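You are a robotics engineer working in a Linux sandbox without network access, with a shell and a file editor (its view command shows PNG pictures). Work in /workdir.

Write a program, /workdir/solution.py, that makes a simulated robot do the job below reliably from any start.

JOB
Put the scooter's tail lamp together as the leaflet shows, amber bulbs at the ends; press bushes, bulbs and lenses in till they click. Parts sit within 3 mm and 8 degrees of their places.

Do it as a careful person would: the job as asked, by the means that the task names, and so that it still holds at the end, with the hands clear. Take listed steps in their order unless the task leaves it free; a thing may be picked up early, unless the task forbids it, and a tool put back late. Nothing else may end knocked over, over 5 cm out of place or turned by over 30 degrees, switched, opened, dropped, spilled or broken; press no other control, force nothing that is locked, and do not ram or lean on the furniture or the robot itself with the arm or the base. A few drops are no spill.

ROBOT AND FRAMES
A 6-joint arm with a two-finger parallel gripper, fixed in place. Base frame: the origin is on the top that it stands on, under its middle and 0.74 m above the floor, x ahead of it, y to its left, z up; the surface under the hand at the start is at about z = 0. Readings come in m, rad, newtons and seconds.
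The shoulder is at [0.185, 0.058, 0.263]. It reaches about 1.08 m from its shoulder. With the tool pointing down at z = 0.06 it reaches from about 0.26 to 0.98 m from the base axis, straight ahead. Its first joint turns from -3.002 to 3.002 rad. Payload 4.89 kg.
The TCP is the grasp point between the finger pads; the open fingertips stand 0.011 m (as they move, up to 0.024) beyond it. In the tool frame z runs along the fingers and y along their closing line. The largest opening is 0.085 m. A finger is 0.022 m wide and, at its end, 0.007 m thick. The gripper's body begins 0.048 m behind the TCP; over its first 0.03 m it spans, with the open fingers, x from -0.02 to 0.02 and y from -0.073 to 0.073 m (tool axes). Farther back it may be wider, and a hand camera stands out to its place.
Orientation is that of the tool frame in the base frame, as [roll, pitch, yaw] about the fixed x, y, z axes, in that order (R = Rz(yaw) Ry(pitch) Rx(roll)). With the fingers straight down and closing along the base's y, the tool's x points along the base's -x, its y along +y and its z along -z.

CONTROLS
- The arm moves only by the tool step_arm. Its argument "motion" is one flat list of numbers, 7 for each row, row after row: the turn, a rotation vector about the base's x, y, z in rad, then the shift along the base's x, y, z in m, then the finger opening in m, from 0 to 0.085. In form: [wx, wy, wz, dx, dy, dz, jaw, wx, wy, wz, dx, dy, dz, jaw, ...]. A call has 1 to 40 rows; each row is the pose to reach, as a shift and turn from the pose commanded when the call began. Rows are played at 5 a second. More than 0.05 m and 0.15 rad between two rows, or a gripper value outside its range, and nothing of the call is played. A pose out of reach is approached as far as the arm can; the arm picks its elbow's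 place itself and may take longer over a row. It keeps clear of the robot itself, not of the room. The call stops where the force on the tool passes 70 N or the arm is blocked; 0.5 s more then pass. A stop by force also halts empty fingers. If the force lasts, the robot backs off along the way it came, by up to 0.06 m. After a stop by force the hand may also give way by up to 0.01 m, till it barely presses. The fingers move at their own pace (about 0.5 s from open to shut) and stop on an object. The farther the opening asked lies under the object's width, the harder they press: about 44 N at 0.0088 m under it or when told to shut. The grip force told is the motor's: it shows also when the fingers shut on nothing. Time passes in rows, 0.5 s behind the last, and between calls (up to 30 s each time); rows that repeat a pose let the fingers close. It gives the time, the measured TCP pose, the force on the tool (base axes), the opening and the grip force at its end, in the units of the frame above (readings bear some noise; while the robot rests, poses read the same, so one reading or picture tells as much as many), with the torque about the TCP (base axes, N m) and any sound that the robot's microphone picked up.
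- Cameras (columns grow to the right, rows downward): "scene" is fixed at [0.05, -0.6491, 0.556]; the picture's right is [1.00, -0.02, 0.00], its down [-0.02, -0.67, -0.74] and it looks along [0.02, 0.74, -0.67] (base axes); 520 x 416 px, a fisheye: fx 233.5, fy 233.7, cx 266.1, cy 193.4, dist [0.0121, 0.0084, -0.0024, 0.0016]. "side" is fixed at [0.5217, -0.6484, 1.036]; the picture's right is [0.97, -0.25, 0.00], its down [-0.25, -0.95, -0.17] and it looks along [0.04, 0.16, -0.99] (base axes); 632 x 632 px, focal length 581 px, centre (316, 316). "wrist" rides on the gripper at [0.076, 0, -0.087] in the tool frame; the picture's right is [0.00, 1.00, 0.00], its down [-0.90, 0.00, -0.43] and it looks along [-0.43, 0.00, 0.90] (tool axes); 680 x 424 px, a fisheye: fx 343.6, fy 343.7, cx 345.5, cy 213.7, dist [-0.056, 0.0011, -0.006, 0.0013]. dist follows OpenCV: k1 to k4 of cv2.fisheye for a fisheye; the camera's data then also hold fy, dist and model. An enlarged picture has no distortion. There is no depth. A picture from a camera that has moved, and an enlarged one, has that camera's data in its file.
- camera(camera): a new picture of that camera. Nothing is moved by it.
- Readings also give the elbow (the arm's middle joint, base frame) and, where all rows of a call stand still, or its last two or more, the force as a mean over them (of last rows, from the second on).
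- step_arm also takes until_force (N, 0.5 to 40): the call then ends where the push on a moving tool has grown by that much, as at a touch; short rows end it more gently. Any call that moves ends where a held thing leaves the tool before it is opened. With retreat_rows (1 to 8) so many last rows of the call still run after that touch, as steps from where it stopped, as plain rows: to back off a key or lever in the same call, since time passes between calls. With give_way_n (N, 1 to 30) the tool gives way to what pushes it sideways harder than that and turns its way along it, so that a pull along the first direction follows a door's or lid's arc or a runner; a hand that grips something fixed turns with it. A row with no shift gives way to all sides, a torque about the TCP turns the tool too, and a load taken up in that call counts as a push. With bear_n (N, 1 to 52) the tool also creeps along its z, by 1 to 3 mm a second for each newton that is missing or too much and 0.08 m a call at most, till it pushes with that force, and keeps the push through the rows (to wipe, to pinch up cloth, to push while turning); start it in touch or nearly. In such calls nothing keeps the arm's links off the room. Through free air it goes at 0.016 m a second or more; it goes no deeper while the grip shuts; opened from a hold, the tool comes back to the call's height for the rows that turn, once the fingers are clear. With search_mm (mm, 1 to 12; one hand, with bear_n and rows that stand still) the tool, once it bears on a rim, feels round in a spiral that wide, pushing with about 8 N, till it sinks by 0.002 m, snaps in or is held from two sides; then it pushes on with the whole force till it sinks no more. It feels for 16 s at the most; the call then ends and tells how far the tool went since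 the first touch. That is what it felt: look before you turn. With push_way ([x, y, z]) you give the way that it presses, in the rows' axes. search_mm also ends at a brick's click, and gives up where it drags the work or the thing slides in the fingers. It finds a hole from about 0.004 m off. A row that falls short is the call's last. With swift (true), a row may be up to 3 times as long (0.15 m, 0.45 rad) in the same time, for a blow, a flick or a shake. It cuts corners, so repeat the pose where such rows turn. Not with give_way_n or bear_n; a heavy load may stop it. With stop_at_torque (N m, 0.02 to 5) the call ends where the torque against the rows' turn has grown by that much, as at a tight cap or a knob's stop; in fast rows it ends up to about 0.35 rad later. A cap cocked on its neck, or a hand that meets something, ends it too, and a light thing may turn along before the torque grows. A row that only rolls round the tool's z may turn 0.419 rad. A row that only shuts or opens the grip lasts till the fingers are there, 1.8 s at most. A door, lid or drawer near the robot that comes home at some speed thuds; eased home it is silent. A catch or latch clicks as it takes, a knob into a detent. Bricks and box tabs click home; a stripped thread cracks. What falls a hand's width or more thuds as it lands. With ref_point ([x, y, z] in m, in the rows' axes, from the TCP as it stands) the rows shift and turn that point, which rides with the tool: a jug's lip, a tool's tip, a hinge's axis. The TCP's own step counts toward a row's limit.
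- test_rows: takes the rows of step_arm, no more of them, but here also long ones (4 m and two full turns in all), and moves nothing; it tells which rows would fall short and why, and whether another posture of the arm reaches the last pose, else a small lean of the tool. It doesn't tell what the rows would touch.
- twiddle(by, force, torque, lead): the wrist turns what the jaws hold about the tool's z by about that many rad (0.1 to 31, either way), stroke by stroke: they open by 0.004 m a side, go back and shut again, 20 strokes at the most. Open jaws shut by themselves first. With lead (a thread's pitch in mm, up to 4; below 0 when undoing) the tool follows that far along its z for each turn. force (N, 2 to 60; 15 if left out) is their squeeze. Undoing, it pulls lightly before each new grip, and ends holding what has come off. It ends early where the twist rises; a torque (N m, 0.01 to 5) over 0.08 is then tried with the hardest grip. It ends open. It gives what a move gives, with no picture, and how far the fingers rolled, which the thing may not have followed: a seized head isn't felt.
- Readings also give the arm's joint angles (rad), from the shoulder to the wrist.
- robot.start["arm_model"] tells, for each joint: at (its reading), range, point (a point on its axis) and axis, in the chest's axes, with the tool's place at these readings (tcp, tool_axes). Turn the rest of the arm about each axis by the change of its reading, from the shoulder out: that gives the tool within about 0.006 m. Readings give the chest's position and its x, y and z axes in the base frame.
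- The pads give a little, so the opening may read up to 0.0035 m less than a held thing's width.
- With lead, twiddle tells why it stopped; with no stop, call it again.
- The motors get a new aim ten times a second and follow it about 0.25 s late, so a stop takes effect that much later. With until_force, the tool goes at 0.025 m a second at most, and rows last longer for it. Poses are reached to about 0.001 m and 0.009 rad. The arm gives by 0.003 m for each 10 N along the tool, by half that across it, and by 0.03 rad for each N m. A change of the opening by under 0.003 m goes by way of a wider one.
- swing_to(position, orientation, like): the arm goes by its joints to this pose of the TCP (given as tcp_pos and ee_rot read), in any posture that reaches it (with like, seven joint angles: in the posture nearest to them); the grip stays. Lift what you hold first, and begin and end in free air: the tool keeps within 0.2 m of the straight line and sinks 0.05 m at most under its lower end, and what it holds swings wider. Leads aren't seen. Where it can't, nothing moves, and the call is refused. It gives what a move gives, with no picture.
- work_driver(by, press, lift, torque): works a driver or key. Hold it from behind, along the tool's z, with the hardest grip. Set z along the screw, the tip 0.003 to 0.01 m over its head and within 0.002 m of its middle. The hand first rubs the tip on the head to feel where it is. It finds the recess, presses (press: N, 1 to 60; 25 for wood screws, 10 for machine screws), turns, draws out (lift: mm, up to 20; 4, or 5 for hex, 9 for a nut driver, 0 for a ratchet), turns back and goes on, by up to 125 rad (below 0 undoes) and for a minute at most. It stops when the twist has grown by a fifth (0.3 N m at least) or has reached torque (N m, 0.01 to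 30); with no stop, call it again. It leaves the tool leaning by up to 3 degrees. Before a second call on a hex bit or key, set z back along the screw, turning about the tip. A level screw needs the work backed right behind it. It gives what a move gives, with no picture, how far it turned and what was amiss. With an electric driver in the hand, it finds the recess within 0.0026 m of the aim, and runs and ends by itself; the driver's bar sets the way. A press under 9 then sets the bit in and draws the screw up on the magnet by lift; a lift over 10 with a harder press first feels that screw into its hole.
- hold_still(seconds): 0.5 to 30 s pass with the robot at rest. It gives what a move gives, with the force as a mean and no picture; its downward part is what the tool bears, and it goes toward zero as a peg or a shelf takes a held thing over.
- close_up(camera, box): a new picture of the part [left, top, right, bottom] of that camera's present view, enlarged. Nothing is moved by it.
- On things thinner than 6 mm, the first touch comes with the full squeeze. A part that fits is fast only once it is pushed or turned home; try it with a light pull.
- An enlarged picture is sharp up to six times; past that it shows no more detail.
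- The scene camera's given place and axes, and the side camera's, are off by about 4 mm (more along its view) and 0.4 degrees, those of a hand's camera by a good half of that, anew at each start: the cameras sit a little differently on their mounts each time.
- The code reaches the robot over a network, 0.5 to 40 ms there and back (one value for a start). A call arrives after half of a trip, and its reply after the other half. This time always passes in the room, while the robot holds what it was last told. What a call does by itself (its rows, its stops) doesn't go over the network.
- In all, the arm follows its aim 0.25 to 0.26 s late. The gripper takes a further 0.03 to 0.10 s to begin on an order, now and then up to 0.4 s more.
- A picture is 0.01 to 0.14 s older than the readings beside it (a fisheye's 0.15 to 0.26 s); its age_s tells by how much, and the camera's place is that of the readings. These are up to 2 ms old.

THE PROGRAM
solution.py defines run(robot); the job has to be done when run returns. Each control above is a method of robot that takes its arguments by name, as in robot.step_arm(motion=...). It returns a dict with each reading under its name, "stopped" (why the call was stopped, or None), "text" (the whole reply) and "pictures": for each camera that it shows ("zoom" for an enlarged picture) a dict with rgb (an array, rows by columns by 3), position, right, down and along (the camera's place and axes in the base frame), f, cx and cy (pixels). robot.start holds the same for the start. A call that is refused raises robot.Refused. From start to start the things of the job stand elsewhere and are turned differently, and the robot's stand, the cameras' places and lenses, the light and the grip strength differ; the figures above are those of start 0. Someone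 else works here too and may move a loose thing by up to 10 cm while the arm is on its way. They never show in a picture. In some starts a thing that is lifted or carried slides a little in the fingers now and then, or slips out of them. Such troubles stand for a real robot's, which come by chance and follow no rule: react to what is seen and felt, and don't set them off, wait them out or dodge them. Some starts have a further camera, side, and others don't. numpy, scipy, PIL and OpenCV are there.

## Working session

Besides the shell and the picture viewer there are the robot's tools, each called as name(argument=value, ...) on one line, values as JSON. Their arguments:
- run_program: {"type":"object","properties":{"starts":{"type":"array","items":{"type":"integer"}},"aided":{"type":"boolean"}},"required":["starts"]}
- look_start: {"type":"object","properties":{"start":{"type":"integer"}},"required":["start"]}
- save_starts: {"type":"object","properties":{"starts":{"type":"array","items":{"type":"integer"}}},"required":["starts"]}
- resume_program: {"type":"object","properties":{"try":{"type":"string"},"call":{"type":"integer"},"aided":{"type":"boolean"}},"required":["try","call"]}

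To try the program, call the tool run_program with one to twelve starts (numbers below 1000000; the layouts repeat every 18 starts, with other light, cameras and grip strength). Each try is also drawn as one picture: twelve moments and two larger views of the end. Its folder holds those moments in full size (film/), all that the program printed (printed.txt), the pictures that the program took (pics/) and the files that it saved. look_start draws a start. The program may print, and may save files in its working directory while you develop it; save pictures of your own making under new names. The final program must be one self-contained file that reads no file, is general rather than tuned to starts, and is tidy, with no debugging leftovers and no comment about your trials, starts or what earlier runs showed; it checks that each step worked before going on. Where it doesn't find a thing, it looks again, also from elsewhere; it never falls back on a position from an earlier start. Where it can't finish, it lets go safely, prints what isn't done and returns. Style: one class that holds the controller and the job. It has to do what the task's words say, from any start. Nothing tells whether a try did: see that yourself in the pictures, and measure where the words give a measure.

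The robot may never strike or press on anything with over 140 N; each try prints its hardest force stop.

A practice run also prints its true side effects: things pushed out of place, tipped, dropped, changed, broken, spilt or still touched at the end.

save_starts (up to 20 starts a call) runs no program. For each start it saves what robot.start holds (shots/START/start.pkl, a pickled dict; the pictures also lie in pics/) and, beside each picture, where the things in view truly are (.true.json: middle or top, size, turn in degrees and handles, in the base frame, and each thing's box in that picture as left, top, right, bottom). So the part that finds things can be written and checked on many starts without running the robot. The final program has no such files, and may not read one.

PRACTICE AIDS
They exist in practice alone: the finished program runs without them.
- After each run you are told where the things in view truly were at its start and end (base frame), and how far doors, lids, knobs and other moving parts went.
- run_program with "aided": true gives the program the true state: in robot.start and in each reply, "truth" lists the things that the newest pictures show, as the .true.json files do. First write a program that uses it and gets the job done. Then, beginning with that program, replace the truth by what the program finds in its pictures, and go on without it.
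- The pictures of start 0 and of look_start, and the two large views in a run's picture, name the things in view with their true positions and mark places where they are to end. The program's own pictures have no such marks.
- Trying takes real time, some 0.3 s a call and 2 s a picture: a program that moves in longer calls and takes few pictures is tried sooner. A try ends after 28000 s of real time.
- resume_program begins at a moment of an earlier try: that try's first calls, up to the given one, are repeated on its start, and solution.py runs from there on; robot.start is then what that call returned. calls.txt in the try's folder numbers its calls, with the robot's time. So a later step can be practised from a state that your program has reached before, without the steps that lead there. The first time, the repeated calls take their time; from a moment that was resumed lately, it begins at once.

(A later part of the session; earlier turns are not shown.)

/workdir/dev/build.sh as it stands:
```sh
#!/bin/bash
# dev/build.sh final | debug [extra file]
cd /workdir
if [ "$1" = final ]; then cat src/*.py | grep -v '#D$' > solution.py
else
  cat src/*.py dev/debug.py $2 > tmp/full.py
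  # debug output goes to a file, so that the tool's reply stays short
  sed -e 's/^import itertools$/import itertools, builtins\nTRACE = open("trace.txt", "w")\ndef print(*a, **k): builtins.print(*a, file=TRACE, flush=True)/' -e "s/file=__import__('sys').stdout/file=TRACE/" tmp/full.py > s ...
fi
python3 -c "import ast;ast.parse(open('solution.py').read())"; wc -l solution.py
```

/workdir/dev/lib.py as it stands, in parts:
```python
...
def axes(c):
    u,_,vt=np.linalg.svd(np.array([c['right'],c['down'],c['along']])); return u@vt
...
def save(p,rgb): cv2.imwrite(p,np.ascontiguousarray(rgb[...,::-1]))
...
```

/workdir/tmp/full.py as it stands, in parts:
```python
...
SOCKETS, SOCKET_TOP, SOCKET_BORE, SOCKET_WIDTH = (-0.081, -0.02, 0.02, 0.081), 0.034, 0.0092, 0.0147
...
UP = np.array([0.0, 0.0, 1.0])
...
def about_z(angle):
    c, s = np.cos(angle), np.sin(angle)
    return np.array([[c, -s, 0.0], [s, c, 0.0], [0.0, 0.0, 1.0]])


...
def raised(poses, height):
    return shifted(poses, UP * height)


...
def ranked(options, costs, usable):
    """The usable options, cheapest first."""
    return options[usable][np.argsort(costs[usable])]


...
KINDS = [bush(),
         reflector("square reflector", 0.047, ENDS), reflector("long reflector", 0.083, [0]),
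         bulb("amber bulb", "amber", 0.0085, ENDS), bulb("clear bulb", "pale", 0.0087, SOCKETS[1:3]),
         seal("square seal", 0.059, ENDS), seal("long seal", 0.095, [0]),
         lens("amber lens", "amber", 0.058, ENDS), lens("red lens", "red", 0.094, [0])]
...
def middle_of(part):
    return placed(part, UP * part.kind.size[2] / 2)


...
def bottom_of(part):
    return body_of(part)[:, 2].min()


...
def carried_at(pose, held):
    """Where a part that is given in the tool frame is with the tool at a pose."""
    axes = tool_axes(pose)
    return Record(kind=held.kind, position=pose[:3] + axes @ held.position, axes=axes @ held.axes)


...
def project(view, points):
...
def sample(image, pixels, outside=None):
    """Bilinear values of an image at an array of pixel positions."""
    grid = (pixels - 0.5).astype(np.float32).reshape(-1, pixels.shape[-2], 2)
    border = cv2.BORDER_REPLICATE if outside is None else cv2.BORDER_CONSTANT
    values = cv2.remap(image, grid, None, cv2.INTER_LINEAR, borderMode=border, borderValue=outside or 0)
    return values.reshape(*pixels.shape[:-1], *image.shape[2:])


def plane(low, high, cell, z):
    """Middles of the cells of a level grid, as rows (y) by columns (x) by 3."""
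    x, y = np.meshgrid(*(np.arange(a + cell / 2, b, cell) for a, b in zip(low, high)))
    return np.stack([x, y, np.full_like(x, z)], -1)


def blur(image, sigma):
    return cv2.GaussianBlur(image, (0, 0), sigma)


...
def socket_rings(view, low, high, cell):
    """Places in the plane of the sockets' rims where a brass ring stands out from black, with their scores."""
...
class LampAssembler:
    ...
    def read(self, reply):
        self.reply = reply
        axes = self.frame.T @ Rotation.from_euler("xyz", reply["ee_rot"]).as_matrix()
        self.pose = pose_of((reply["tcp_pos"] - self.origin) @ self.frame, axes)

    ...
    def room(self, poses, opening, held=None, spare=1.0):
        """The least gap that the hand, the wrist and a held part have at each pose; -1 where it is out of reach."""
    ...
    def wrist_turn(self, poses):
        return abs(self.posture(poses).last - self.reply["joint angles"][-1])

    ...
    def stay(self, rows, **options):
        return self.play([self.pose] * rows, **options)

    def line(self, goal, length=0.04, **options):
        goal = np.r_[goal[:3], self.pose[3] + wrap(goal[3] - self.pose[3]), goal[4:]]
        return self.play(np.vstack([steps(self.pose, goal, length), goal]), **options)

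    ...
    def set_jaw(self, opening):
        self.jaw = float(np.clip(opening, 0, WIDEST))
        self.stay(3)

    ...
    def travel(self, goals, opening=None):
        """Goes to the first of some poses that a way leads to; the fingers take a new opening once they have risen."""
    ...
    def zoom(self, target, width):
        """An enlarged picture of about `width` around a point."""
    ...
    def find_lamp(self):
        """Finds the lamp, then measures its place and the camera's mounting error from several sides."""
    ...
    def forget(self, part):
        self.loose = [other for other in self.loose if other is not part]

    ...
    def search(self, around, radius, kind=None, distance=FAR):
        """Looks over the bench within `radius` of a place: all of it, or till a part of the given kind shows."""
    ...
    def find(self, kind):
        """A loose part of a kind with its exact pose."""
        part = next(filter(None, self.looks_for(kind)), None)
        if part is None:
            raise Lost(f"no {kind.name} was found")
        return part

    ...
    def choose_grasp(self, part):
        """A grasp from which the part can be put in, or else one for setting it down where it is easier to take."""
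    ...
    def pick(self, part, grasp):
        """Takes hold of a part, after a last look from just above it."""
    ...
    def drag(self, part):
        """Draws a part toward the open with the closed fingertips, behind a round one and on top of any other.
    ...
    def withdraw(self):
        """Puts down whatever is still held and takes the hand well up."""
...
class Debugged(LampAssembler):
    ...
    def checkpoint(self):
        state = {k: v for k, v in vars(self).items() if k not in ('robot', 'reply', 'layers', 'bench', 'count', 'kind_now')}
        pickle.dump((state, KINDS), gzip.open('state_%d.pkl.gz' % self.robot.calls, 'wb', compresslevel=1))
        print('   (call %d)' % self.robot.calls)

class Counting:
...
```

```bash
cd /workdir; grep -n '#D$' src/*.py | cut -c1-220
```

```text
src/40_parts.py:250:        guess.rough = score  #D
src/60_job.py:103:            self.debug_move(options)  #D
src/60_job.py:152:                    print("   falls short", goal.round(2), ceiling, inward, self.posture(np.array(bends)).last.round(2), tested["text"][:260])  #D
src/60_job.py:198:        self.debug_picture(reply, name, view)  #D
src/60_job.py:310:            print("LAMP", (self.origin + self.frame @ middle).round(4), np.degrees(yaw + np.arctan2(self.frame[1, 0], self.frame[0, 0])).round(2), (error * 1e3).round(1), round(misfit, 2), len(close))  
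src/60_job.py:372:            self.debug_part("examined", part, views)  #D
src/60_job.py:496:        self.debug_part("pregrasp", now, [view], part)  #D
src/60_job.py:518:        print("  grip", (1e3 * (self.pose - grasp.pose)[:3]).round(1), self.reply["opening"], self.reply["grip_force"], "held", (middle_of(self.held) * 1e3).round(1))  #D
src/60_job.py:534:        self.debug_held(view, expected, steady, free)  #D
src/60_job.py:569:        print("  set down at", goal.round(3))  #D
src/60_job.py:573:        print("  touched", (1e3 * (self.pose - goal)[:3]).round(1), self.reply["wrist_force"])  #D
src/60_job.py:615:                print("  drag", start.round(3), shift.round(3))  #D
src/60_job.py:617:                print("  down", (1e3 * (self.pose - start)[:3]).round(1), self.reply["wrist_force"])  #D
src/60_job.py:620:                print("  drawn", (1e3 * (self.pose - start)[:3]).round(1), self.reply["wrist_force"])  #D
src/60_job.py:646:            print("  lowered to", (1e3 * (self.pose - goal)[:3]).round(1), self.reply["wrist_force"])  #D
src/60_job.py:651:                print("  search", width, "from", (1e3 * (before - goal)[:3]).round(1), "to", (1e3 * (self.pose - goal)[:3]).round(1), self.clicks, self.reply["wrist_force"], self.reply["opening"], str(s
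src/60_job.py:687:            self.debug_part("seat", part, views, ideal)  #D
src/60_job.py:705:        print("  pressed", part.kind.name, (1e3 * (self.pose - start)[2] + 16).round(1), self.clicks)  #D
src/60_job.py:715:        print("  nudged", (1e3 * way).round(1), (1e3 * (self.pose - start)[:3]).round(1), self.reply["wrist_force"])  #D
src/60_job.py:769:                print("  grasp", "RIM" if grasp.span < 0.01 else "", grasp.pose.round(3), round(grasp.opening, 3), round(grasp.cost, 2))  #D
src/60_job.py:798:            print("FOUND", [(part.kind.name, round(part.score, 2)) for part in self.loose if part.score < 0.8], len(self.loose))  #D
src/60_job.py:800:                print("==", kind.name, seat[0], self.reply["clock"])  #D
```

```bash
cd /workdir; cat dev/off.py | head -60; cat runs/052_start118/pics/309_zoom.json; ls runs/051_start109/pics/*zoom.png | head -16 | tr '\n' ' '
```

```text
# offline: a restored job with a fake robot
import sys,pickle; sys.path.insert(0,'dev')
src=''.join(open(f).read() for f in sorted(__import__('glob').glob('src/*.py')))+open('dev/debug.py').read()
exec(compile(src,'src','exec'))
class Fake:
    Refused=KeyError
    def __init__(s,start): s.start=pickle.load(open('shots/%d/start.pkl'%start,'rb'))
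    def test_rows(s,**k): return {'text':''}
def offline(run,call):
    job=restored(Fake(int(run.split('start')[1])%18),run,call); job.failed_grasps=[]
    job.pose=np.array([0,-.1,.2,job.pose[3],0,0]); return job
def stood(kind,xy,axes,z=0):
    p=Record(kind=kind,position=np.zeros(3),axes=axes,score=1); p.position=np.r_[xy,0]-middle_of(p)*[1,1,0]+UP*(z-body_of(p)[:,2].min()); return p
def add_tones(v,t): vars(v).update(vars(with_tones(v,t))); return v
{"position": [0.6686, -0.3029, 0.221], "right": [-0.8663, 0.4996, -0.0019], "down": [0.4996, 0.8663, 0.0002], "along": [0.0018, -0.0008, -1.0], "f": 1302.0, "cx": 332.6, "cy": 325.9, "age_s": 0.166}runs/051_start109/pics/004_zoom.png runs/051_start109/pics/008_zoom.png runs/051_start109/pics/010_zoom.png runs/051_start109/pics/014_zoom.png runs/051_start109/pics/017_zoom.png runs/051_start109/pics/020_zoom.png runs/051_start109/pics/024_zoom.png runs/051_start109/pics/028_zoom.png runs/051_start109/pics/031_zoom.png runs/051_start109/pics/035_zoom.png runs/051_start109/pics/038_zoom.png runs/051_start109/pics/042_zoom.png runs/051_start109/pics/046_zoom.png runs/051_start109/pics/050_zoom.png runs/051_start109/pics/054_zoom.png runs/051_start109/pics/058_zoom.png 
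```

```bash
cd /workdir; cat > dev/t41.py <<'E'
import sys; sys.path.insert(0,'dev')
exec(open('dev/off.py').read())
import json
from PIL import Image
def load(n,run='052_start118'):
    j=json.load(open(f'runs/{run}/pics/{n}_zoom.json')); rgb=np.array(Image.open(f'runs/{run}/pics/{n}_zoom.png').convert('RGB')).astype(np.float32)
    o=np.array([0.6845,-0.3335,0]); F=about_z(np.radians(-45))
    return Record(rgb=rgb,position=(np.array(j['position'])-o)@F,axes=np.array([j['right'],j['down'],j['along']])@F,f=np.array([j['f']]*2),centre=np.array([j['cx'],j['cy']]),dist=None)
rows=[]
for n in ('309','312'):
    v=load(n)
    r,s=socket_rings(v,np.array([-.05,-.03]),np.array([0.0,.03]),0.0002)
    d=r[0]-[-.02,0,SOCKET_TOP]; print(d); v.position=v.position-d
    ims=[]
    for z in (0.04,0.02):
        g=plane((-.075,-.035),(0.0,.035),0.0001,z); im=np.clip((sample(v.rgb,project(v,g),0.0)/255)**0.6*330,0,255).astype(np.uint8).copy()
        for x in range(-75,1,5): cv2.line(im,((x+75)*10,0),((x+75)*10,12),(255,0,0)); cv2.putText(im,str(x),((x+75)*10-10,24),0,.35,(255,255,0))
        for y in range(-35,36,5): cv2.line(im,(0,(y+35)*10),(12,(y+35)*10),(255,0,0)); cv2.putText(im,str(y),(14,(y+35)*10+4),0,.35,(255,255,0))
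        ims.append(im)
        if z==.04:
            g=im.mean(-1); 
            p=g[150:250].mean(0); e=np.diff(cv2.blur(p[None],(3,1))[0]); print('x edges',[(round(-75+(i+1)/10,1),round(e[i])) for i in range(1,len(e)-1) if abs(e[i])>2.5 and abs(e[i])>=abs(e[max(i-3,0):i+4]).max()])
            p=g[:,640:700].mean(1); e=np.diff(cv2.blur(p[None],(3,1))[0]); print('y edges',[(round(-35+(i+1)/10,1),round(e[i])) for i in range(1,len(e)-1) if abs(e[i])>2.5 and abs(e[i])>=abs(e[max(i-3,0):i+4]).max()])
    rows.append(np.hstack(ims))
Image.fromarray(np.vstack(rows)).save('tmp/v.png')
E
OMP_NUM_THREADS=1 python3 dev/t41.py
```

```text
[0.0033 0.0005 0.    ]
x edges [(-72.1, -3), (-58.1, 24), (-56.3, -17), (-55.5, -15), (-54.8, 7), (-53.5, 3), (-44.7, 8), (-42.9, -14), (-42.0, -23), (-40.8, 3), (-39.9, 4)]
y edges [(-33.4, 5), (-33.0, 13), (-32.7, -13), (-30.0, 9), (-29.6, 9), (-26.9, 9), (-25.0, -13), (-23.8, -4), (-21.5, -4), (23.4, 5), (24.3, 5), (24.8, 4), (26.8, -20), (27.9, 4), (28.9, 5), (31.7, -4), (32.2, -6), (33.6, -15), (34.1, 3), (34.7, 4)]
[ 0.0033 -0.0005  0.    ]
x edges [(-72.4, 3), (-58.1, 21), (-56.2, -12), (-55.4, -12), (-53.9, 6), (-44.7, 16), (-42.8, -8), (-41.9, -21), (-40.4, 6), (-39.7, 3)]
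y edges [(-34.1, -6), (-32.7, -3), (-29.4, -3), (-27.9, 5), (-26.4, 7), (-24.3, -16), (-22.8, 4), (21.4, 5), (21.9, -4), (25.2, 10), (27.3, -9), (29.2, 14)]
```

View /workdir/tmp/v.png

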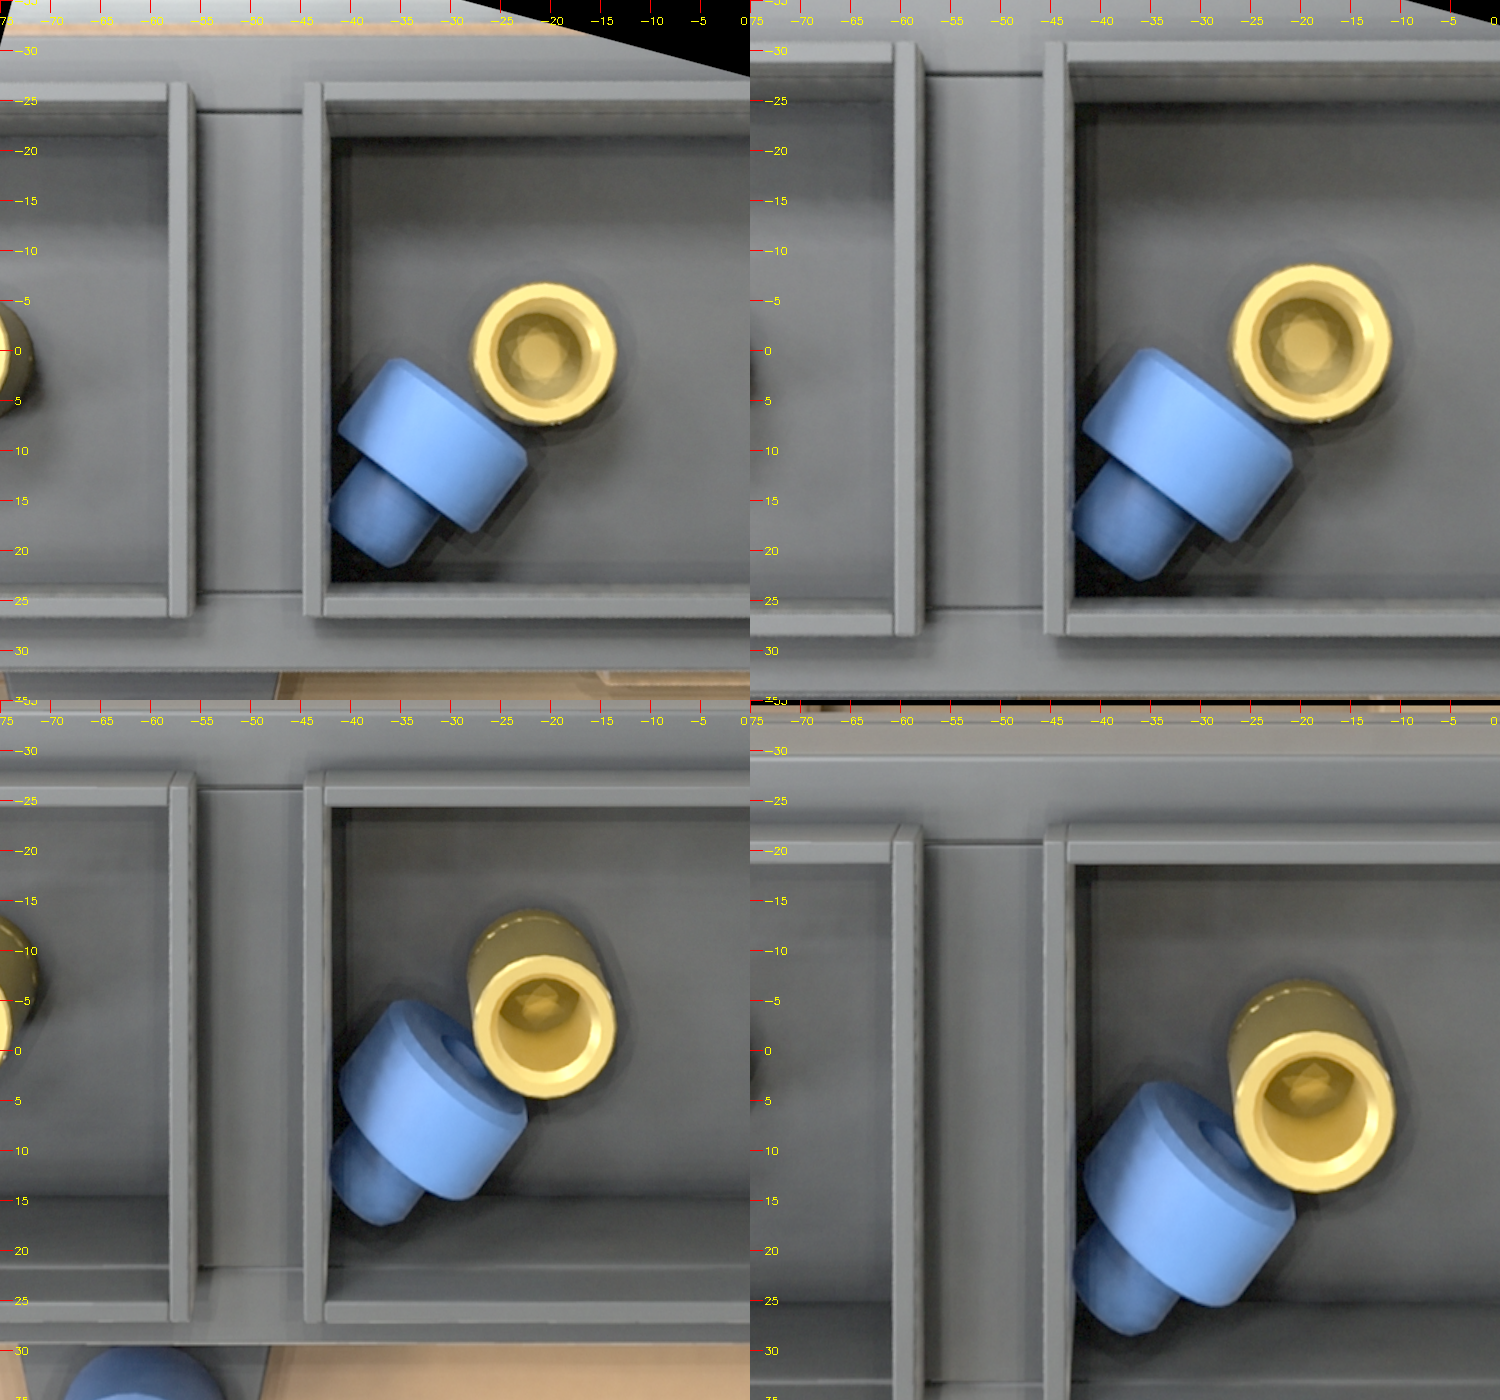

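```bash
cd /workdir; cat > dev/well.py <<'E'

import random, inspect
class Welling(Debugged):
    """Practice only: lets a bush fall over the wells."""
    def stage(self, kind):
        for _ in range(6):
            part = self.find(kind); self.last_seen = middle_of(part)
            grasp = self.choose_grasp(part)
            if grasp is None:
                if self.drag(part): continue
                return None
            self.pick(part, grasp)
            x, y = self.dice.uniform(-.1, .1), self.dice.uniform(-.021, .021)
            pose = self.pose * [0, 0, 1, 0, 1, 1]; pose = raised(pose, self.dice.uniform(.05, .065) - bottom_of(carried_at(pose, self.held)))
            poses = np.array([pose + [x, y, 0, h * np.pi / 4, 0, 0] for h in range(8)])
            self.travel(ranked(poses, self.wrist_turn(poses), self.room(poses, .04) > 0.004))
            self.held = None; self.set_jaw(self.span + .016); self.stay(2)
            self.last_seen = self.dropped_at = np.array([x, y, .05])
            part = self.find(kind)
            m = middle_of(part); inside = abs(m[0]) < .106 and abs(m[1]) < .025
            print('  DROPPED at', round(x * 1e3), round(y * 1e3), 'IN' if inside else 'out', (m * 1e3).round(1).tolist(), part.axes[:, 2].round(3).tolist(), 'call', self.robot.calls)
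            if inside: return part
            self.last_seen = None
def make(robot): return Welling(Counting(robot))
def go(job):
    job.dice = random.Random(SEED + int(job.reply["tcp_pos"][1] * 1e4))
    job.find_lamp(); job.search(np.zeros(3), 0.42)
    for k in range(2):
        job.kind_now = KINDS[0]; job.last_seen = None; job.failed_grasps = []
        try:
            part = job.stage(KINDS[0])
            if part: job.checkpoint(); job.forget(part); job.seated.append(part)
        except Setback as s: print('GAVE UP', s)
    job.withdraw()
SEED = 1
E
dev/build.sh debug dev/well.py
```

```text
1843 solution.py
```

run_program(starts=[0,1,2,3,4,5,6,7], aided=true)

```text
start 0: the program ran to its end; ended at 274 s after 207 calls; force stops 0; side effects: none; picture: runs/053_start0/film.png
truly, at the start (base frame, m): square reflector middle [0.46, -0.466, 0.012], turned -14.0 degrees; square grey seal middle [0.505, -0.056, 0.011], turned -14.0 degrees; long reflector middle [0.393, -0.214, 0.012], turned -109.0 degrees; long grey seal middle [0.68, -0.22, 0.011], turned -36.0 degrees; square reflector middle [0.351, -0.344, 0.012], turned 4.0 degrees; square grey seal middle [0.554, -0.138, 0.011], turned -43.0 degrees; amber lens middle [0.683, -0.668, 0.014], turned -165.0 degrees; amber flasher bulb middle [0.496, -0.203, 0.017], turned -151.0 degrees; red lens middle [0.739, -0.507, 0.014], turned -34.0 degrees; clear stop bulb middle [0.625, -0.426, 0.017], turned -146.0 degrees; clear stop bulb middle [0.443, -0.293, 0.017], turned -49.0 degrees; amber lens middle [0.562, -0.583, 0.014], turned -76.0 degrees; amber flasher bulb middle [0.542, -0.429, 0.023], turned -49.0 degrees; blue mounting bush middle [0.806, -0.317, 0.009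], turned 121.0 degrees; blue mounting bush middle [0.822, -0.498, 0.009], turned -174.0 degrees; bulb holder block middle [0.526, -0.41, 0.009], turned -49.0 degrees
truly, at the end (base frame, m): square reflector middle [0.46, -0.466, 0.012], turned -14.0 degrees; square grey seal middle [0.505, -0.056, 0.011], turned -14.0 degrees; long reflector middle [0.393, -0.214, 0.012], turned -109.0 degrees; long grey seal middle [0.68, -0.22, 0.011], turned -36.0 degrees; square reflector middle [0.351, -0.344, 0.012], turned 4.0 degrees; square grey seal middle [0.554, -0.138, 0.011], turned -43.0 degrees; amber lens middle [0.683, -0.668, 0.014], turned -165.0 degrees; amber flasher bulb middle [0.496, -0.203, 0.017], turned -151.0 degrees; red lens middle [0.739, -0.507, 0.014], turned -34.0 degrees; clear stop bulb middle [0.625, -0.426, 0.017], turned -146.0 degrees; clear stop bulb middle [0.443, -0.293, 0.017], turned -49.0 degrees; amber lens middle [0.562, -0.583, 0.014], turned -76.0 degrees; amber flasher bulb middle [0.542, -0.429, 0.023], turned -49.0 degrees; blue mounting bush middle [0.623, -0.327, 0.029], turned 54.0 degrees; blue mounting bush middle [0.552, -0.261, 0.028], turned -84.0 degrees; bulb holder block middle [0.526, -0.41, 0.009], turned -49.0 degrees

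start 1: the program ran to its end; ended at 163 s after 130 calls; force stops 0; side effects: none; picture: runs/053_start1/film.png
truly, at the start (base frame, m): square reflector middle [0.287, -0.229, 0.012], turned -104.0 degrees; square grey seal middle [0.526, -0.081, 0.011], turned -73.0 degrees; long reflector middle [0.456, -0.192, 0.012], turned 137.0 degrees; long grey seal middle [0.708, -0.246, 0.011], turned -50.0 degrees; square reflector middle [0.431, -0.273, 0.012], turned 120.0 degrees; square grey seal middle [0.608, -0.171, 0.011], turned -45.0 degrees; amber lens middle [0.635, -0.632, 0.014], turned -48.0 degrees; amber flasher bulb middle [0.537, -0.458, 0.017], turned 155.0 degrees; red lens middle [0.806, -0.517, 0.014], turned -49.0 degrees; clear stop bulb middle [0.691, -0.534, 0.017], turned 61.0 degrees; clear stop bulb middle [0.449, -0.389, 0.017], turned 162.0 degrees; amber lens middle [0.757, -0.599, 0.014], turned -16.0 degrees; amber flasher bulb middle [0.658, -0.573, 0.017], turned -76.0 degrees; blue mounting bush middle [0.864, -0.486, 0.009], turned -35.0 degrees; blue mounting bush middle [0.596, -0.526, 0.009], turned 79.0 degrees; bulb holder block middle [0.579, -0.44, 0.009], turned -45.0 degrees
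truly, at the end (base frame, m): square reflector middle [0.287, -0.229, 0.012], turned -104.0 degrees; square grey seal middle [0.526, -0.081, 0.011], turned -73.0 degrees; long reflector middle [0.456, -0.192, 0.012], turned 137.0 degrees; long grey seal middle [0.708, -0.246, 0.011], turned -50.0 degrees; square reflector middle [0.431, -0.273, 0.012], turned 120.0 degrees; square grey seal middle [0.608, -0.171, 0.011], turned -45.0 degrees; amber lens middle [0.635, -0.632, 0.014], turned -48.0 degrees; amber flasher bulb middle [0.537, -0.458, 0.017], turned 155.0 degrees; red lens middle [0.806, -0.517, 0.014], turned -49.0 degrees; clear stop bulb middle [0.691, -0.534, 0.017], turned 61.0 degrees; clear stop bulb middle [0.449, -0.389, 0.017], turned 162.0 degrees; amber lens middle [0.757, -0.599, 0.014], turned -16.0 degrees; amber flasher bulb middle [0.658, -0.573, 0.017], turned -76.0 degrees; blue mounting bush middle [0.662, -0.402, 0.029], turned 157.0 degrees; blue mounting bush middle [0.592, -0.305, 0.043], turned 87.0 degrees; bulb holder block middle [0.579, -0.44, 0.009], turned -45.0 degrees

start 2: the program ran to its end; ended at 301 s after 225 calls; force stops 0; side effects: none; picture: runs/053_start2/film.png
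truly, at the start (base frame, m): square reflector middle [0.47, -0.273, 0.012], turned 45.0 degrees; square grey seal middle [0.544, -0.074, 0.011], turned -63.0 degrees; long reflector middle [0.389, -0.46, 0.012], turned -133.0 degrees; long grey seal middle [0.751, -0.229, 0.011], turned -46.0 degrees; square reflector middle [0.369, -0.25, 0.012], turned 135.0 degrees; square grey seal middle [0.626, -0.149, 0.011], turned -16.0 degrees; amber lens middle [0.511, -0.476, 0.014], turned 59.0 degrees; amber flasher bulb middle [0.661, -0.418, 0.023], turned -48.0 degrees; red lens middle [0.897, -0.502, 0.014], turned -45.0 degrees; clear stop bulb middle [0.735, -0.555, 0.017], turned 151.0 degrees; clear stop bulb middle [0.558, -0.371, 0.017], turned 75.0 degrees; amber lens middle [0.737, -0.638, 0.014], turned 128.0 degrees; amber flasher bulb middle [0.694, -0.455, 0.023], turned -48.0 degrees; blue mounting bush middle [0.806, -0.519, 0.009], turned -119.0 degrees; blue mounting bush middle [0.987, -0.443, 0.009], turned -66.0 degrees; black pickup middle [0.472, 0.02, 0.014], turned -37.0 degrees
truly, at the end (base frame, m): square reflector middle [0.47, -0.273, 0.012], turned 45.0 degrees; square grey seal middle [0.544, -0.074, 0.011], turned -63.0 degrees; long reflector middle [0.389, -0.46, 0.012], turned -133.0 degrees; long grey seal middle [0.751, -0.229, 0.011], turned -46.0 degrees; square reflector middle [0.369, -0.25, 0.012], turned 135.0 degrees; square grey seal middle [0.626, -0.149, 0.011], turned -16.0 degrees; amber lens middle [0.511, -0.476, 0.014], turned 59.0 degrees; amber flasher bulb middle [0.661, -0.418, 0.023], turned -48.0 degrees; red lens middle [0.897, -0.502, 0.014], turned -45.0 degrees; clear stop bulb middle [0.735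, -0.555, 0.017], turned 151.0 degrees; clear stop bulb middle [0.558, -0.371, 0.017], turned 75.0 degrees; amber lens middle [0.737, -0.638, 0.014], turned 128.0 degrees; amber flasher bulb middle [0.694, -0.455, 0.023], turned -48.0 degrees; blue mounting bush middle [0.646, -0.278, 0.029], turned 170.0 degrees; blue mounting bush middle [0.755, -0.387, 0.029], turned -15.0 degrees; bulb holder block middle [0.677, -0.436, 0.009], turned -48.0 degrees

start 3: the program ran to its end; ended at 156 s after 137 calls; force stops 0; side effects: none; picture: runs/053_start3/film.png
truly, at the start (base frame, m): square reflector middle [0.504, -0.141, 0.012], turned -148.0 degrees; square grey seal middle [0.439, -0.084, 0.011], turned -77.0 degrees; long reflector middle [0.441, -0.209, 0.012], turned 46.0 degrees; long grey seal middle [0.747, -0.229, 0.011], turned -43.0 degrees; square reflector middle [0.336, -0.212, 0.012], turned 25.0 degrees; square grey seal middle [0.621, -0.09, 0.011], turned -70.0 degrees; amber lens middle [0.727, -0.455, 0.014], turned -53.0 degrees; amber flasher bulb middle [0.499, -0.259, 0.017], turned 166.0 degrees; red lens middle [0.855, -0.485, 0.014], turned 162.0 degrees; clear stop bulb middle [0.618, -0.5, 0.017], turned -16.0 degrees; clear stop bulb middle [0.463, -0.359, 0.017], turned 38.0 degrees; amber lens middle [0.534, -0.621, 0.014], turned 154.0 degrees; amber flasher bulb middle [0.552, -0.479, 0.017], turned -92.0 degrees; blue mounting bush middle [0.579, -0.428, 0.009], turned -67.0 degrees; blue mounting bush middle [0.824, -0.389, 0.009], turned 32.0 degrees; black pickup middle [0.437, 0.055, 0.014], turned -37.0 degrees
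truly, at the end (base frame, m): square reflector middle [0.504, -0.141, 0.012], turned -148.0 degrees; square grey seal middle [0.439, -0.084, 0.011], turned -77.0 degrees; long reflector middle [0.441, -0.209, 0.012], turned 46.0 degrees; long grey seal middle [0.747, -0.229, 0.011], turned -43.0 degrees; square reflector middle [0.336, -0.212, 0.012], turned 25.0 degrees; square grey seal middle [0.621, -0.09, 0.011], turned -70.0 degrees; amber lens middle [0.727, -0.455, 0.014], turned -53.0 degrees; amber flasher bulb middle [0.499, -0.259, 0.017], turned 166.0 degrees; red lens middle [0.855, -0.485, 0.014], turned 162.0 degrees; clear stop bulb middle [0.618, -0.5, 0.017], turned -16.0 degrees; clear stop bulb middle [0.463, -0.359, 0.017], turned 38.0 degrees; amber lens middle [0.534, -0.621, 0.014], turned 154.0 degrees; amber flasher bulb middle [0.552, -0.479, 0.017], turned -92.0 degrees; blue mounting bush middle [0.507, -0.392, 0.009], turned -116.0 degrees; blue mounting bush middle [0.651, -0.298, 0.029], turned 35.0 degrees; bulb holder block middle [0.579, -0.369, 0.009], turned -45.0 degrees

start 4: the program ran to its end; ended at 162 s after 132 calls; force stops 0; side effects: none; picture: runs/053_start4/film.png
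truly, at the start (base frame, m): square reflector middle [0.452, -0.371, 0.012], turned -29.0 degrees; square grey seal middle [0.518, -0.106, 0.011], turned -76.0 degrees; long reflector middle [0.424, -0.239, 0.012], turned 95.0 degrees; long grey seal middle [0.699, -0.254, 0.011], turned -42.0 degrees; square reflector middle [0.634, 0.029, 0.012], turned 77.0 degrees; square grey seal middle [0.633, -0.183, 0.011], turned -47.0 degrees; amber lens middle [0.693, -0.542, 0.014], turned 53.0 degrees; amber flasher bulb middle [0.583, -0.417, 0.023], turned -50.0 degrees; red lens middle [0.813, -0.484, 0.014], turned -139.0 degrees; clear stop bulb middle [0.452, -0.553, 0.017], turned 58.0 degrees; clear stop bulb middle [0.506, -0.478, 0.017], turned -141.0 degrees; amber lens middle [0.756, -0.634, 0.014], turned -66.0 degrees; amber flasher bulb middle [0.548, -0.46, 0.017], turned -130.0 degrees; blue mounting bush middle [0.758, -0.317, 0.009], turned 41.0 degrees; blue mounting bush middle [0.81, -0.321, 0.009], turned 137.0 degrees; bulb holder block middle [0.599, -0.436, 0.009], turned -50.0 degrees
truly, at the end (base frame, m): square reflector middle [0.452, -0.371, 0.012], turned -29.0 degrees; square grey seal middle [0.518, -0.106, 0.011], turned -76.0 degrees; long reflector middle [0.424, -0.239, 0.012], turned 95.0 degrees; long grey seal middle [0.699, -0.254, 0.011], turned -42.0 degrees; square reflector middle [0.634, 0.029, 0.012], turned 77.0 degrees; square grey seal middle [0.633, -0.183, 0.011], turned -47.0 degrees; amber lens middle [0.693, -0.542, 0.014], turned 53.0 degrees; amber flasher bulb middle [0.583, -0.417, 0.023], turned -50.0 degrees; red lens middle [0.813, -0.484, 0.014], turned -139.0 degrees; clear stop bulb middle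 [0.452, -0.553, 0.017], turned 58.0 degrees; clear stop bulb middle [0.506, -0.478, 0.017], turned -141.0 degrees; amber lens middle [0.756, -0.634, 0.014], turned -66.0 degrees; amber flasher bulb middle [0.548, -0.46, 0.017], turned -130.0 degrees; blue mounting bush middle [0.674, -0.39, 0.034], turned 76.0 degrees; blue mounting bush middle [0.689, -0.425, 0.029], turned 6.0 degrees; bulb holder block middle [0.599, -0.436, 0.009], turned -50.0 degrees

start 5: the program ran to its end; ended at 171 s after 140 calls; force stops 0; side effects: none; picture: runs/053_start5/film.png
truly, at the start (base frame, m): square reflector middle [0.509, -0.384, 0.012], turned 32.0 degrees; square grey seal middle [0.623, -0.106, 0.011], turned -28.0 degrees; long reflector middle [0.576, -0.256, 0.012], turned 35.0 degrees; long grey seal middle [0.825, -0.246, 0.011], turned -45.0 degrees; square reflector middle [0.418, -0.421, 0.012], turned -112.0 degrees; square grey seal middle [0.697, -0.15, 0.011], turned -47.0 degrees; amber lens middle [0.589, -0.485, 0.014], turned -131.0 degrees; amber flasher bulb middle [0.67, -0.384, 0.023], turned -59.0 degrees; red lens middle [0.878, -0.479, 0.014], turned -129.0 degrees; clear stop bulb middle [0.654, -0.536, 0.017], turned -71.0 degrees; clear stop bulb middle [0.596, -0.321, 0.017], turned -11.0 degrees; amber lens middle [0.846, -0.667, 0.014], turned 108.0 degrees; amber flasher bulb middle [0.696, -0.426, 0.023], turned -59.0 degrees; blue mounting bush middle [0.855, -0.427, 0.009], turned 44.0 degrees; blue mounting bush middle [0.929, -0.331, 0.009], turned 18.0 degrees; red pole washer middle [0.426, -0.11, 0.019], turned -45.0 degrees
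truly, at the end (base frame, m): square reflector middle [0.509, -0.384, 0.012], turned 32.0 degrees; square grey seal middle [0.623, -0.106, 0.011], turned -28.0 degrees; long reflector middle [0.576, -0.256, 0.012], turned 35.0 degrees; long grey seal middle [0.825, -0.246, 0.011], turned -45.0 degrees; square reflector middle [0.418, -0.421, 0.012], turned -112.0 degrees; square grey seal middle [0.697, -0.15, 0.011], turned -47.0 degrees; amber lens middle [0.589, -0.485, 0.014], turned -131.0 degrees; amber flasher bulb middle [0.67, -0.384, 0.023], turned -59.0 degrees; red lens middle [0.878, -0.479, 0.014], turned -129.0 degrees; clear stop bulb middle [0.654, -0.536, 0.017], turned -71.0 degrees; clear stop bulb middle [0.596, -0.321, 0.017], turned -11.0 degrees; amber lens middle [0.846, -0.667, 0.014], turned 108.0 degrees; amber flasher bulb middle [0.696, -0.426, 0.023], turned -59.0 degrees; blue mounting bush middle [0.721, -0.321, 0.029], turned -82.0 degrees; blue mounting bush middle [0.748, -0.334, 0.029], turned 94.0 degrees; seal rest middle [0.825, -0.246, 0.005], turned -45.0 degrees

start 6: the program ran to its end; ended at 162 s after 137 calls; force stops 0; side effects: none; picture: runs/053_start6/film.png
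truly, at the start (base frame, m): square reflector middle [0.421, -0.477, 0.012], turned -53.0 degrees; square grey seal middle [0.5, -0.066, 0.011], turned -35.0 degrees; long reflector middle [0.407, -0.216, 0.012], turned -150.0 degrees; long grey seal middle [0.67, -0.206, 0.011], turned -45.0 degrees; square reflector middle [0.37, -0.388, 0.012], turned -137.0 degrees; square grey seal middle [0.56, -0.146, 0.011], turned -48.0 degrees; amber lens middle [0.776, -0.47, 0.014], turned -171.0 degrees; amber flasher bulb middle [0.458, -0.435, 0.017], turned -141.0 degrees; red lens middle [0.607, -0.623, 0.014], turned -138.0 degrees; clear stop bulb middle [0.558, -0.489, 0.017], turned -112.0 degrees; clear stop bulb middle [0.497, -0.197, 0.017], turned -59.0 degrees; amber lens middle [0.894, -0.485, 0.014], turned 63.0 degrees; amber flasher bulb middle [0.518, -0.47, 0.017], turned -26.0 degrees; blue mounting bush middle [0.59, -0.523, 0.009], turned 115.0 degrees; blue mounting bush middle [0.733, -0.289, 0.009], turned 113.0 degrees
truly, at the end (base frame, m): square reflector middle [0.421, -0.477, 0.012], turned -53.0 degrees; square grey seal middle [0.5, -0.066, 0.011], turned -35.0 degrees; long reflector middle [0.407, -0.216, 0.012], turned -150.0 degrees; long grey seal middle [0.67, -0.206, 0.011], turned -45.0 degrees; square reflector middle [0.37, -0.388, 0.012], turned -137.0 degrees; square grey seal middle [0.56, -0.146, 0.011], turned -48.0 degrees; amber lens middle [0.776, -0.47, 0.014], turned -171.0 degrees; amber flasher bulb middle [0.458, -0.435, 0.017], turned -141.0 degrees; red lens middle [0.607, -0.623, 0.014], turned -138.0 degrees; clear stop bulb middle [0.558, -0.489, 0.017], turned -112.0 degrees; clear stop bulb middle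 [0.497, -0.197, 0.017], turned -59.0 degrees; amber lens middle [0.894, -0.485, 0.014], turned 63.0 degrees; amber flasher bulb middle [0.518, -0.47, 0.017], turned -26.0 degrees; blue mounting bush middle [0.63, -0.33, 0.028], turned -123.0 degrees; blue mounting bush middle [0.667, -0.375, 0.029], turned 26.0 degrees; bulb holder block middle [0.543, -0.404, 0.009], turned -45.0 degrees

start 7: the program ran to its end; ended at 162 s after 138 calls; force stops 0; side effects: none; picture: runs/053_start7/film.png
truly, at the start (base frame, m): square reflector middle [0.39, 0.032, 0.012], turned -97.0 degrees; square grey seal middle [0.366, 0.338, 0.011], turned -25.0 degrees; long reflector middle [0.374, 0.21, 0.012], turned 129.0 degrees; long grey seal middle [0.582, 0.367, 0.011], turned -3.0 degrees; square reflector middle [0.551, 0.061, 0.012], turned -102.0 degrees; square grey seal middle [0.481, 0.373, 0.011], turned 4.0 degrees; amber lens middle [0.691, 0.045, 0.014], turned 52.0 degrees; amber flasher bulb middle [0.484, 0.132, 0.017], turned -73.0 degrees; red lens middle [0.869, 0.167, 0.014], turned 64.0 degrees; clear stop bulb middle [0.695, 0.148, 0.023], turned 0.0 degrees; clear stop bulb middle [0.498, -0.009, 0.017], turned 117.0 degrees; amber lens middle [0.82, 0.291, 0.014], turned -164.0 degrees; amber flasher bulb middle [0.643, 0.19, 0.017], turned -150.0 degrees; blue mounting bush middle [0.791, 0.225, 0.009], turned 180.0 degrees; blue mounting bush middle [0.938, 0.418, 0.009], turned 102.0 degrees; seal rest middle [0.366, 0.338, 0.005], turned -25.0 degrees
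truly, at the end (base frame, m): square reflector middle [0.39, 0.032, 0.012], turned -97.0 degrees; square grey seal middle [0.366, 0.338, 0.011], turned -25.0 degrees; long reflector middle [0.374, 0.21, 0.012], turned 129.0 degrees; long grey seal middle [0.582, 0.367, 0.011], turned -3.0 degrees; square reflector middle [0.551, 0.061, 0.012], turned -102.0 degrees; square grey seal middle [0.481, 0.373, 0.011], turned 4.0 degrees; amber lens middle [0.691, 0.045, 0.014], turned 52.0 degrees; amber flasher bulb middle [0.484, 0.132, 0.017], turned -73.0 degrees; red lens middle [0.869, 0.167, 0.014], turned 64.0 degrees; clear stop bulb middle [0.695, 0.148, 0.023], turned 0.0 degrees; clear stop bulb middle [0.498, -0.009, 0.017], turned 117.0 degrees; amber lens middle [0.82, 0.291, 0.014], turned -164.0 degrees; amber flasher bulb middle [0.643, 0.19, 0.017], turned -150.0 degrees; blue mounting bush middle [0.65, 0.234, 0.029], turned -55.0 degrees; blue mounting bush middle [0.65, 0.263, 0.029], turned 104.0 degrees; seal rest middle [0.582, 0.367, 0.005], turned -3.0 degrees
```

```bash
cd /workdir; for d in runs/053_start*; do echo "# $d"; grep -B1 "DROPPED\|GAVE\|Error" $d/trace.txt | grep -v "^--" | cut -c1-150; done; python3 - <<'E'
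from PIL import Image
import glob,re
ims=[]
for d in sorted(glob.glob('runs/053_start*')):
    T=open(d+'/trace.txt').read().split('\n'); fs=sorted(glob.glob(d+'/pics/*zoom.png'))
    for i,l in enumerate(T):
        if 'DROPPED' in l:
            m=re.search(r'examined \[(\d+), (\d+)\]',T[i-1]); allf=sorted(f for f in glob.glob(d+'/pics/*.png') if not '/000_' in f)
            ims.append(Image.open(allf[int(m[1])-1]).convert('RGB').resize((300,300)))
W=Image.new('RGB',(1500,300*((len(ims)+4)//5)))
for k,i in enumerate(ims): W.paste(i.point(lambda v:int(255*(v/255)**.7)),(300*(k%5),300*(k//5)))
W.save('tmp/v.png')
E
```

```text
# runs/053_start0
   examined [30, 31] [ 2.3 11.1 22.5] z [ 0. -0.  1.] [0.9  0.84]  err [ 0.2  0.3 -6.7] tilt 180
  DROPPED at 6 8 IN [2.3, 11.1, 22.5] [0.001, -0.002, 1.0] call 103
   examined [58, 60] [-96.2   8.4  27.7] z [-0.04  0.79  0.61] [0.81 0.84]  err [-1.5  0.9 -0.5] tilt 61
  DROPPED at -98 10 IN [-96.2, 8.4, 27.7] [-0.039, 0.792, 0.609] call 206
# runs/053_start1
   examined [30, 31] [-85.7   4.1  43.4] z [0.08 0.04 1.  ] [0.72 0.85]  err [ 0.4 -0.2  0.3] tilt 0
  DROPPED at -86 4 IN [-85.7, 4.1, 43.4] [0.078, 0.045, 0.996] call 100
   examined [35, 36] [ 33.  -14.7  22.1] z [-0.08  0.05  1.  ] [0.94 0.74]  err [ 1. -0. -7.] tilt 180
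  DROPPED at 29 -17 IN [33.0, -14.7, 22.1] [-0.079, 0.046, 0.996] call 129
# runs/053_start2
   examined [38, 39] [-66.9  11.9  22. ] z [0. 0. 1.] [0.93 0.83]  err [-0.5  0.  -6.7] tilt 180
  DROPPED at -51 6 IN [-66.9, 11.9, 22.0] [0.0, 0.001, 1.0] call 116
   examined [66, 69] [87.4 12.5 29.4] z [-0.47  0.88 -0.09] [0.79 0.72]  err [-0.4  0.5  0.7] tilt 90
  DROPPED at 68 -2 IN [87.4, 12.5, 29.4] [-0.47, 0.878, -0.088] call 224
# runs/053_start3
   pregrasp [34] [  41.7 -141.8    9. ] z [-0. -0.  1.] [0.] moved [0. 0. 0.] err [76.  25.2  0.3] tilt 90
GAVE UP it is no longer where it was
   examined [43, 44] [ 1.4  1.2 29.7] z [-0.98  0.19 -0.01] [0.73 0.8 ]  err [ 0. -0.  1.] tilt 90
  DROPPED at 6 -17 IN [1.4, 1.2, 29.7] [-0.982, 0.188, -0.01] call 136
# runs/053_start4
   examined [30, 31] [33.   3.4 36.1] z [ 0. -0.  1.] [0.74 0.79]  err [0.4 1.1 1.8] tilt 7
  DROPPED at 36 -1 IN [33.0, 3.4, 36.1] [0.002, -0.001, 1.0] call 102
   examined [35, 36] [ 68.1 -11.8  30. ] z [ 0.75 -0.66 -0.  ] [0.77 0.79]  err [0.1 0.2 0.7] tilt 90
  DROPPED at 44 6 IN [68.1, -11.8, 30.0] [0.749, -0.663, -0.003] call 131
# runs/053_start5
   examined [34, 35] [-5.1 -4.9 29.8] z [ 0.64  0.77 -0.01] [0.73 0.81]  err [-0.5 -0.2  1.1] tilt 90
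  DROPPED at -9 -20 IN [-5.1, -4.9, 29.8] [0.638, 0.77, -0.008] call 108
   examined [39, 41] [-32.3 -15.   30.6] z [ 0. -0.  1.] [0.77 0.74]  err [ 0.5 -0.4  1.9] tilt 3
  DROPPED at -28 20 IN [-32.3, -15.0, 30.6] [0.0, -0.0, 1.0] call 139
# runs/053_start6
   examined [30, 32] [ 8.5 13.9 28.5] z [-0.88  0.04  0.48] [0.85 0.74]  err [-0.7 -0.  -0.3] tilt 62
  DROPPED at 7 0 IN [8.5, 13.9, 28.5] [-0.879, 0.035, 0.475] call 105
   examined [36, 37] [66.9  8.9 29.5] z [ 0.93 -0.38 -0.03] [0.76 0.71]  err [-0.3  0.9 -0.3] tilt 90
  DROPPED at 58 14 IN [66.9, 8.9, 29.5] [0.926, -0.375, -0.032] call 136
# runs/053_start7
   examined [32, 34] [ 29.7 -13.9  22.7] z [ 0. -0.  1.] [0.86 0.85]  err [-0.   0.5 -6.6] tilt 180
  DROPPED at 17 3 IN [29.7, -13.9, 22.7] [0.001, -0.002, 1.0] call 109
   examined [38, 39] [30.  14.5 29.1] z [-0. -0. -1.] [0.92 0.83]  err [ 0.2 -0.2 -0.1] tilt 180
  DROPPED at -21 20 IN [30.0, 14.5, 29.1] [-0.002, -0.0, -1.0] call 137
```

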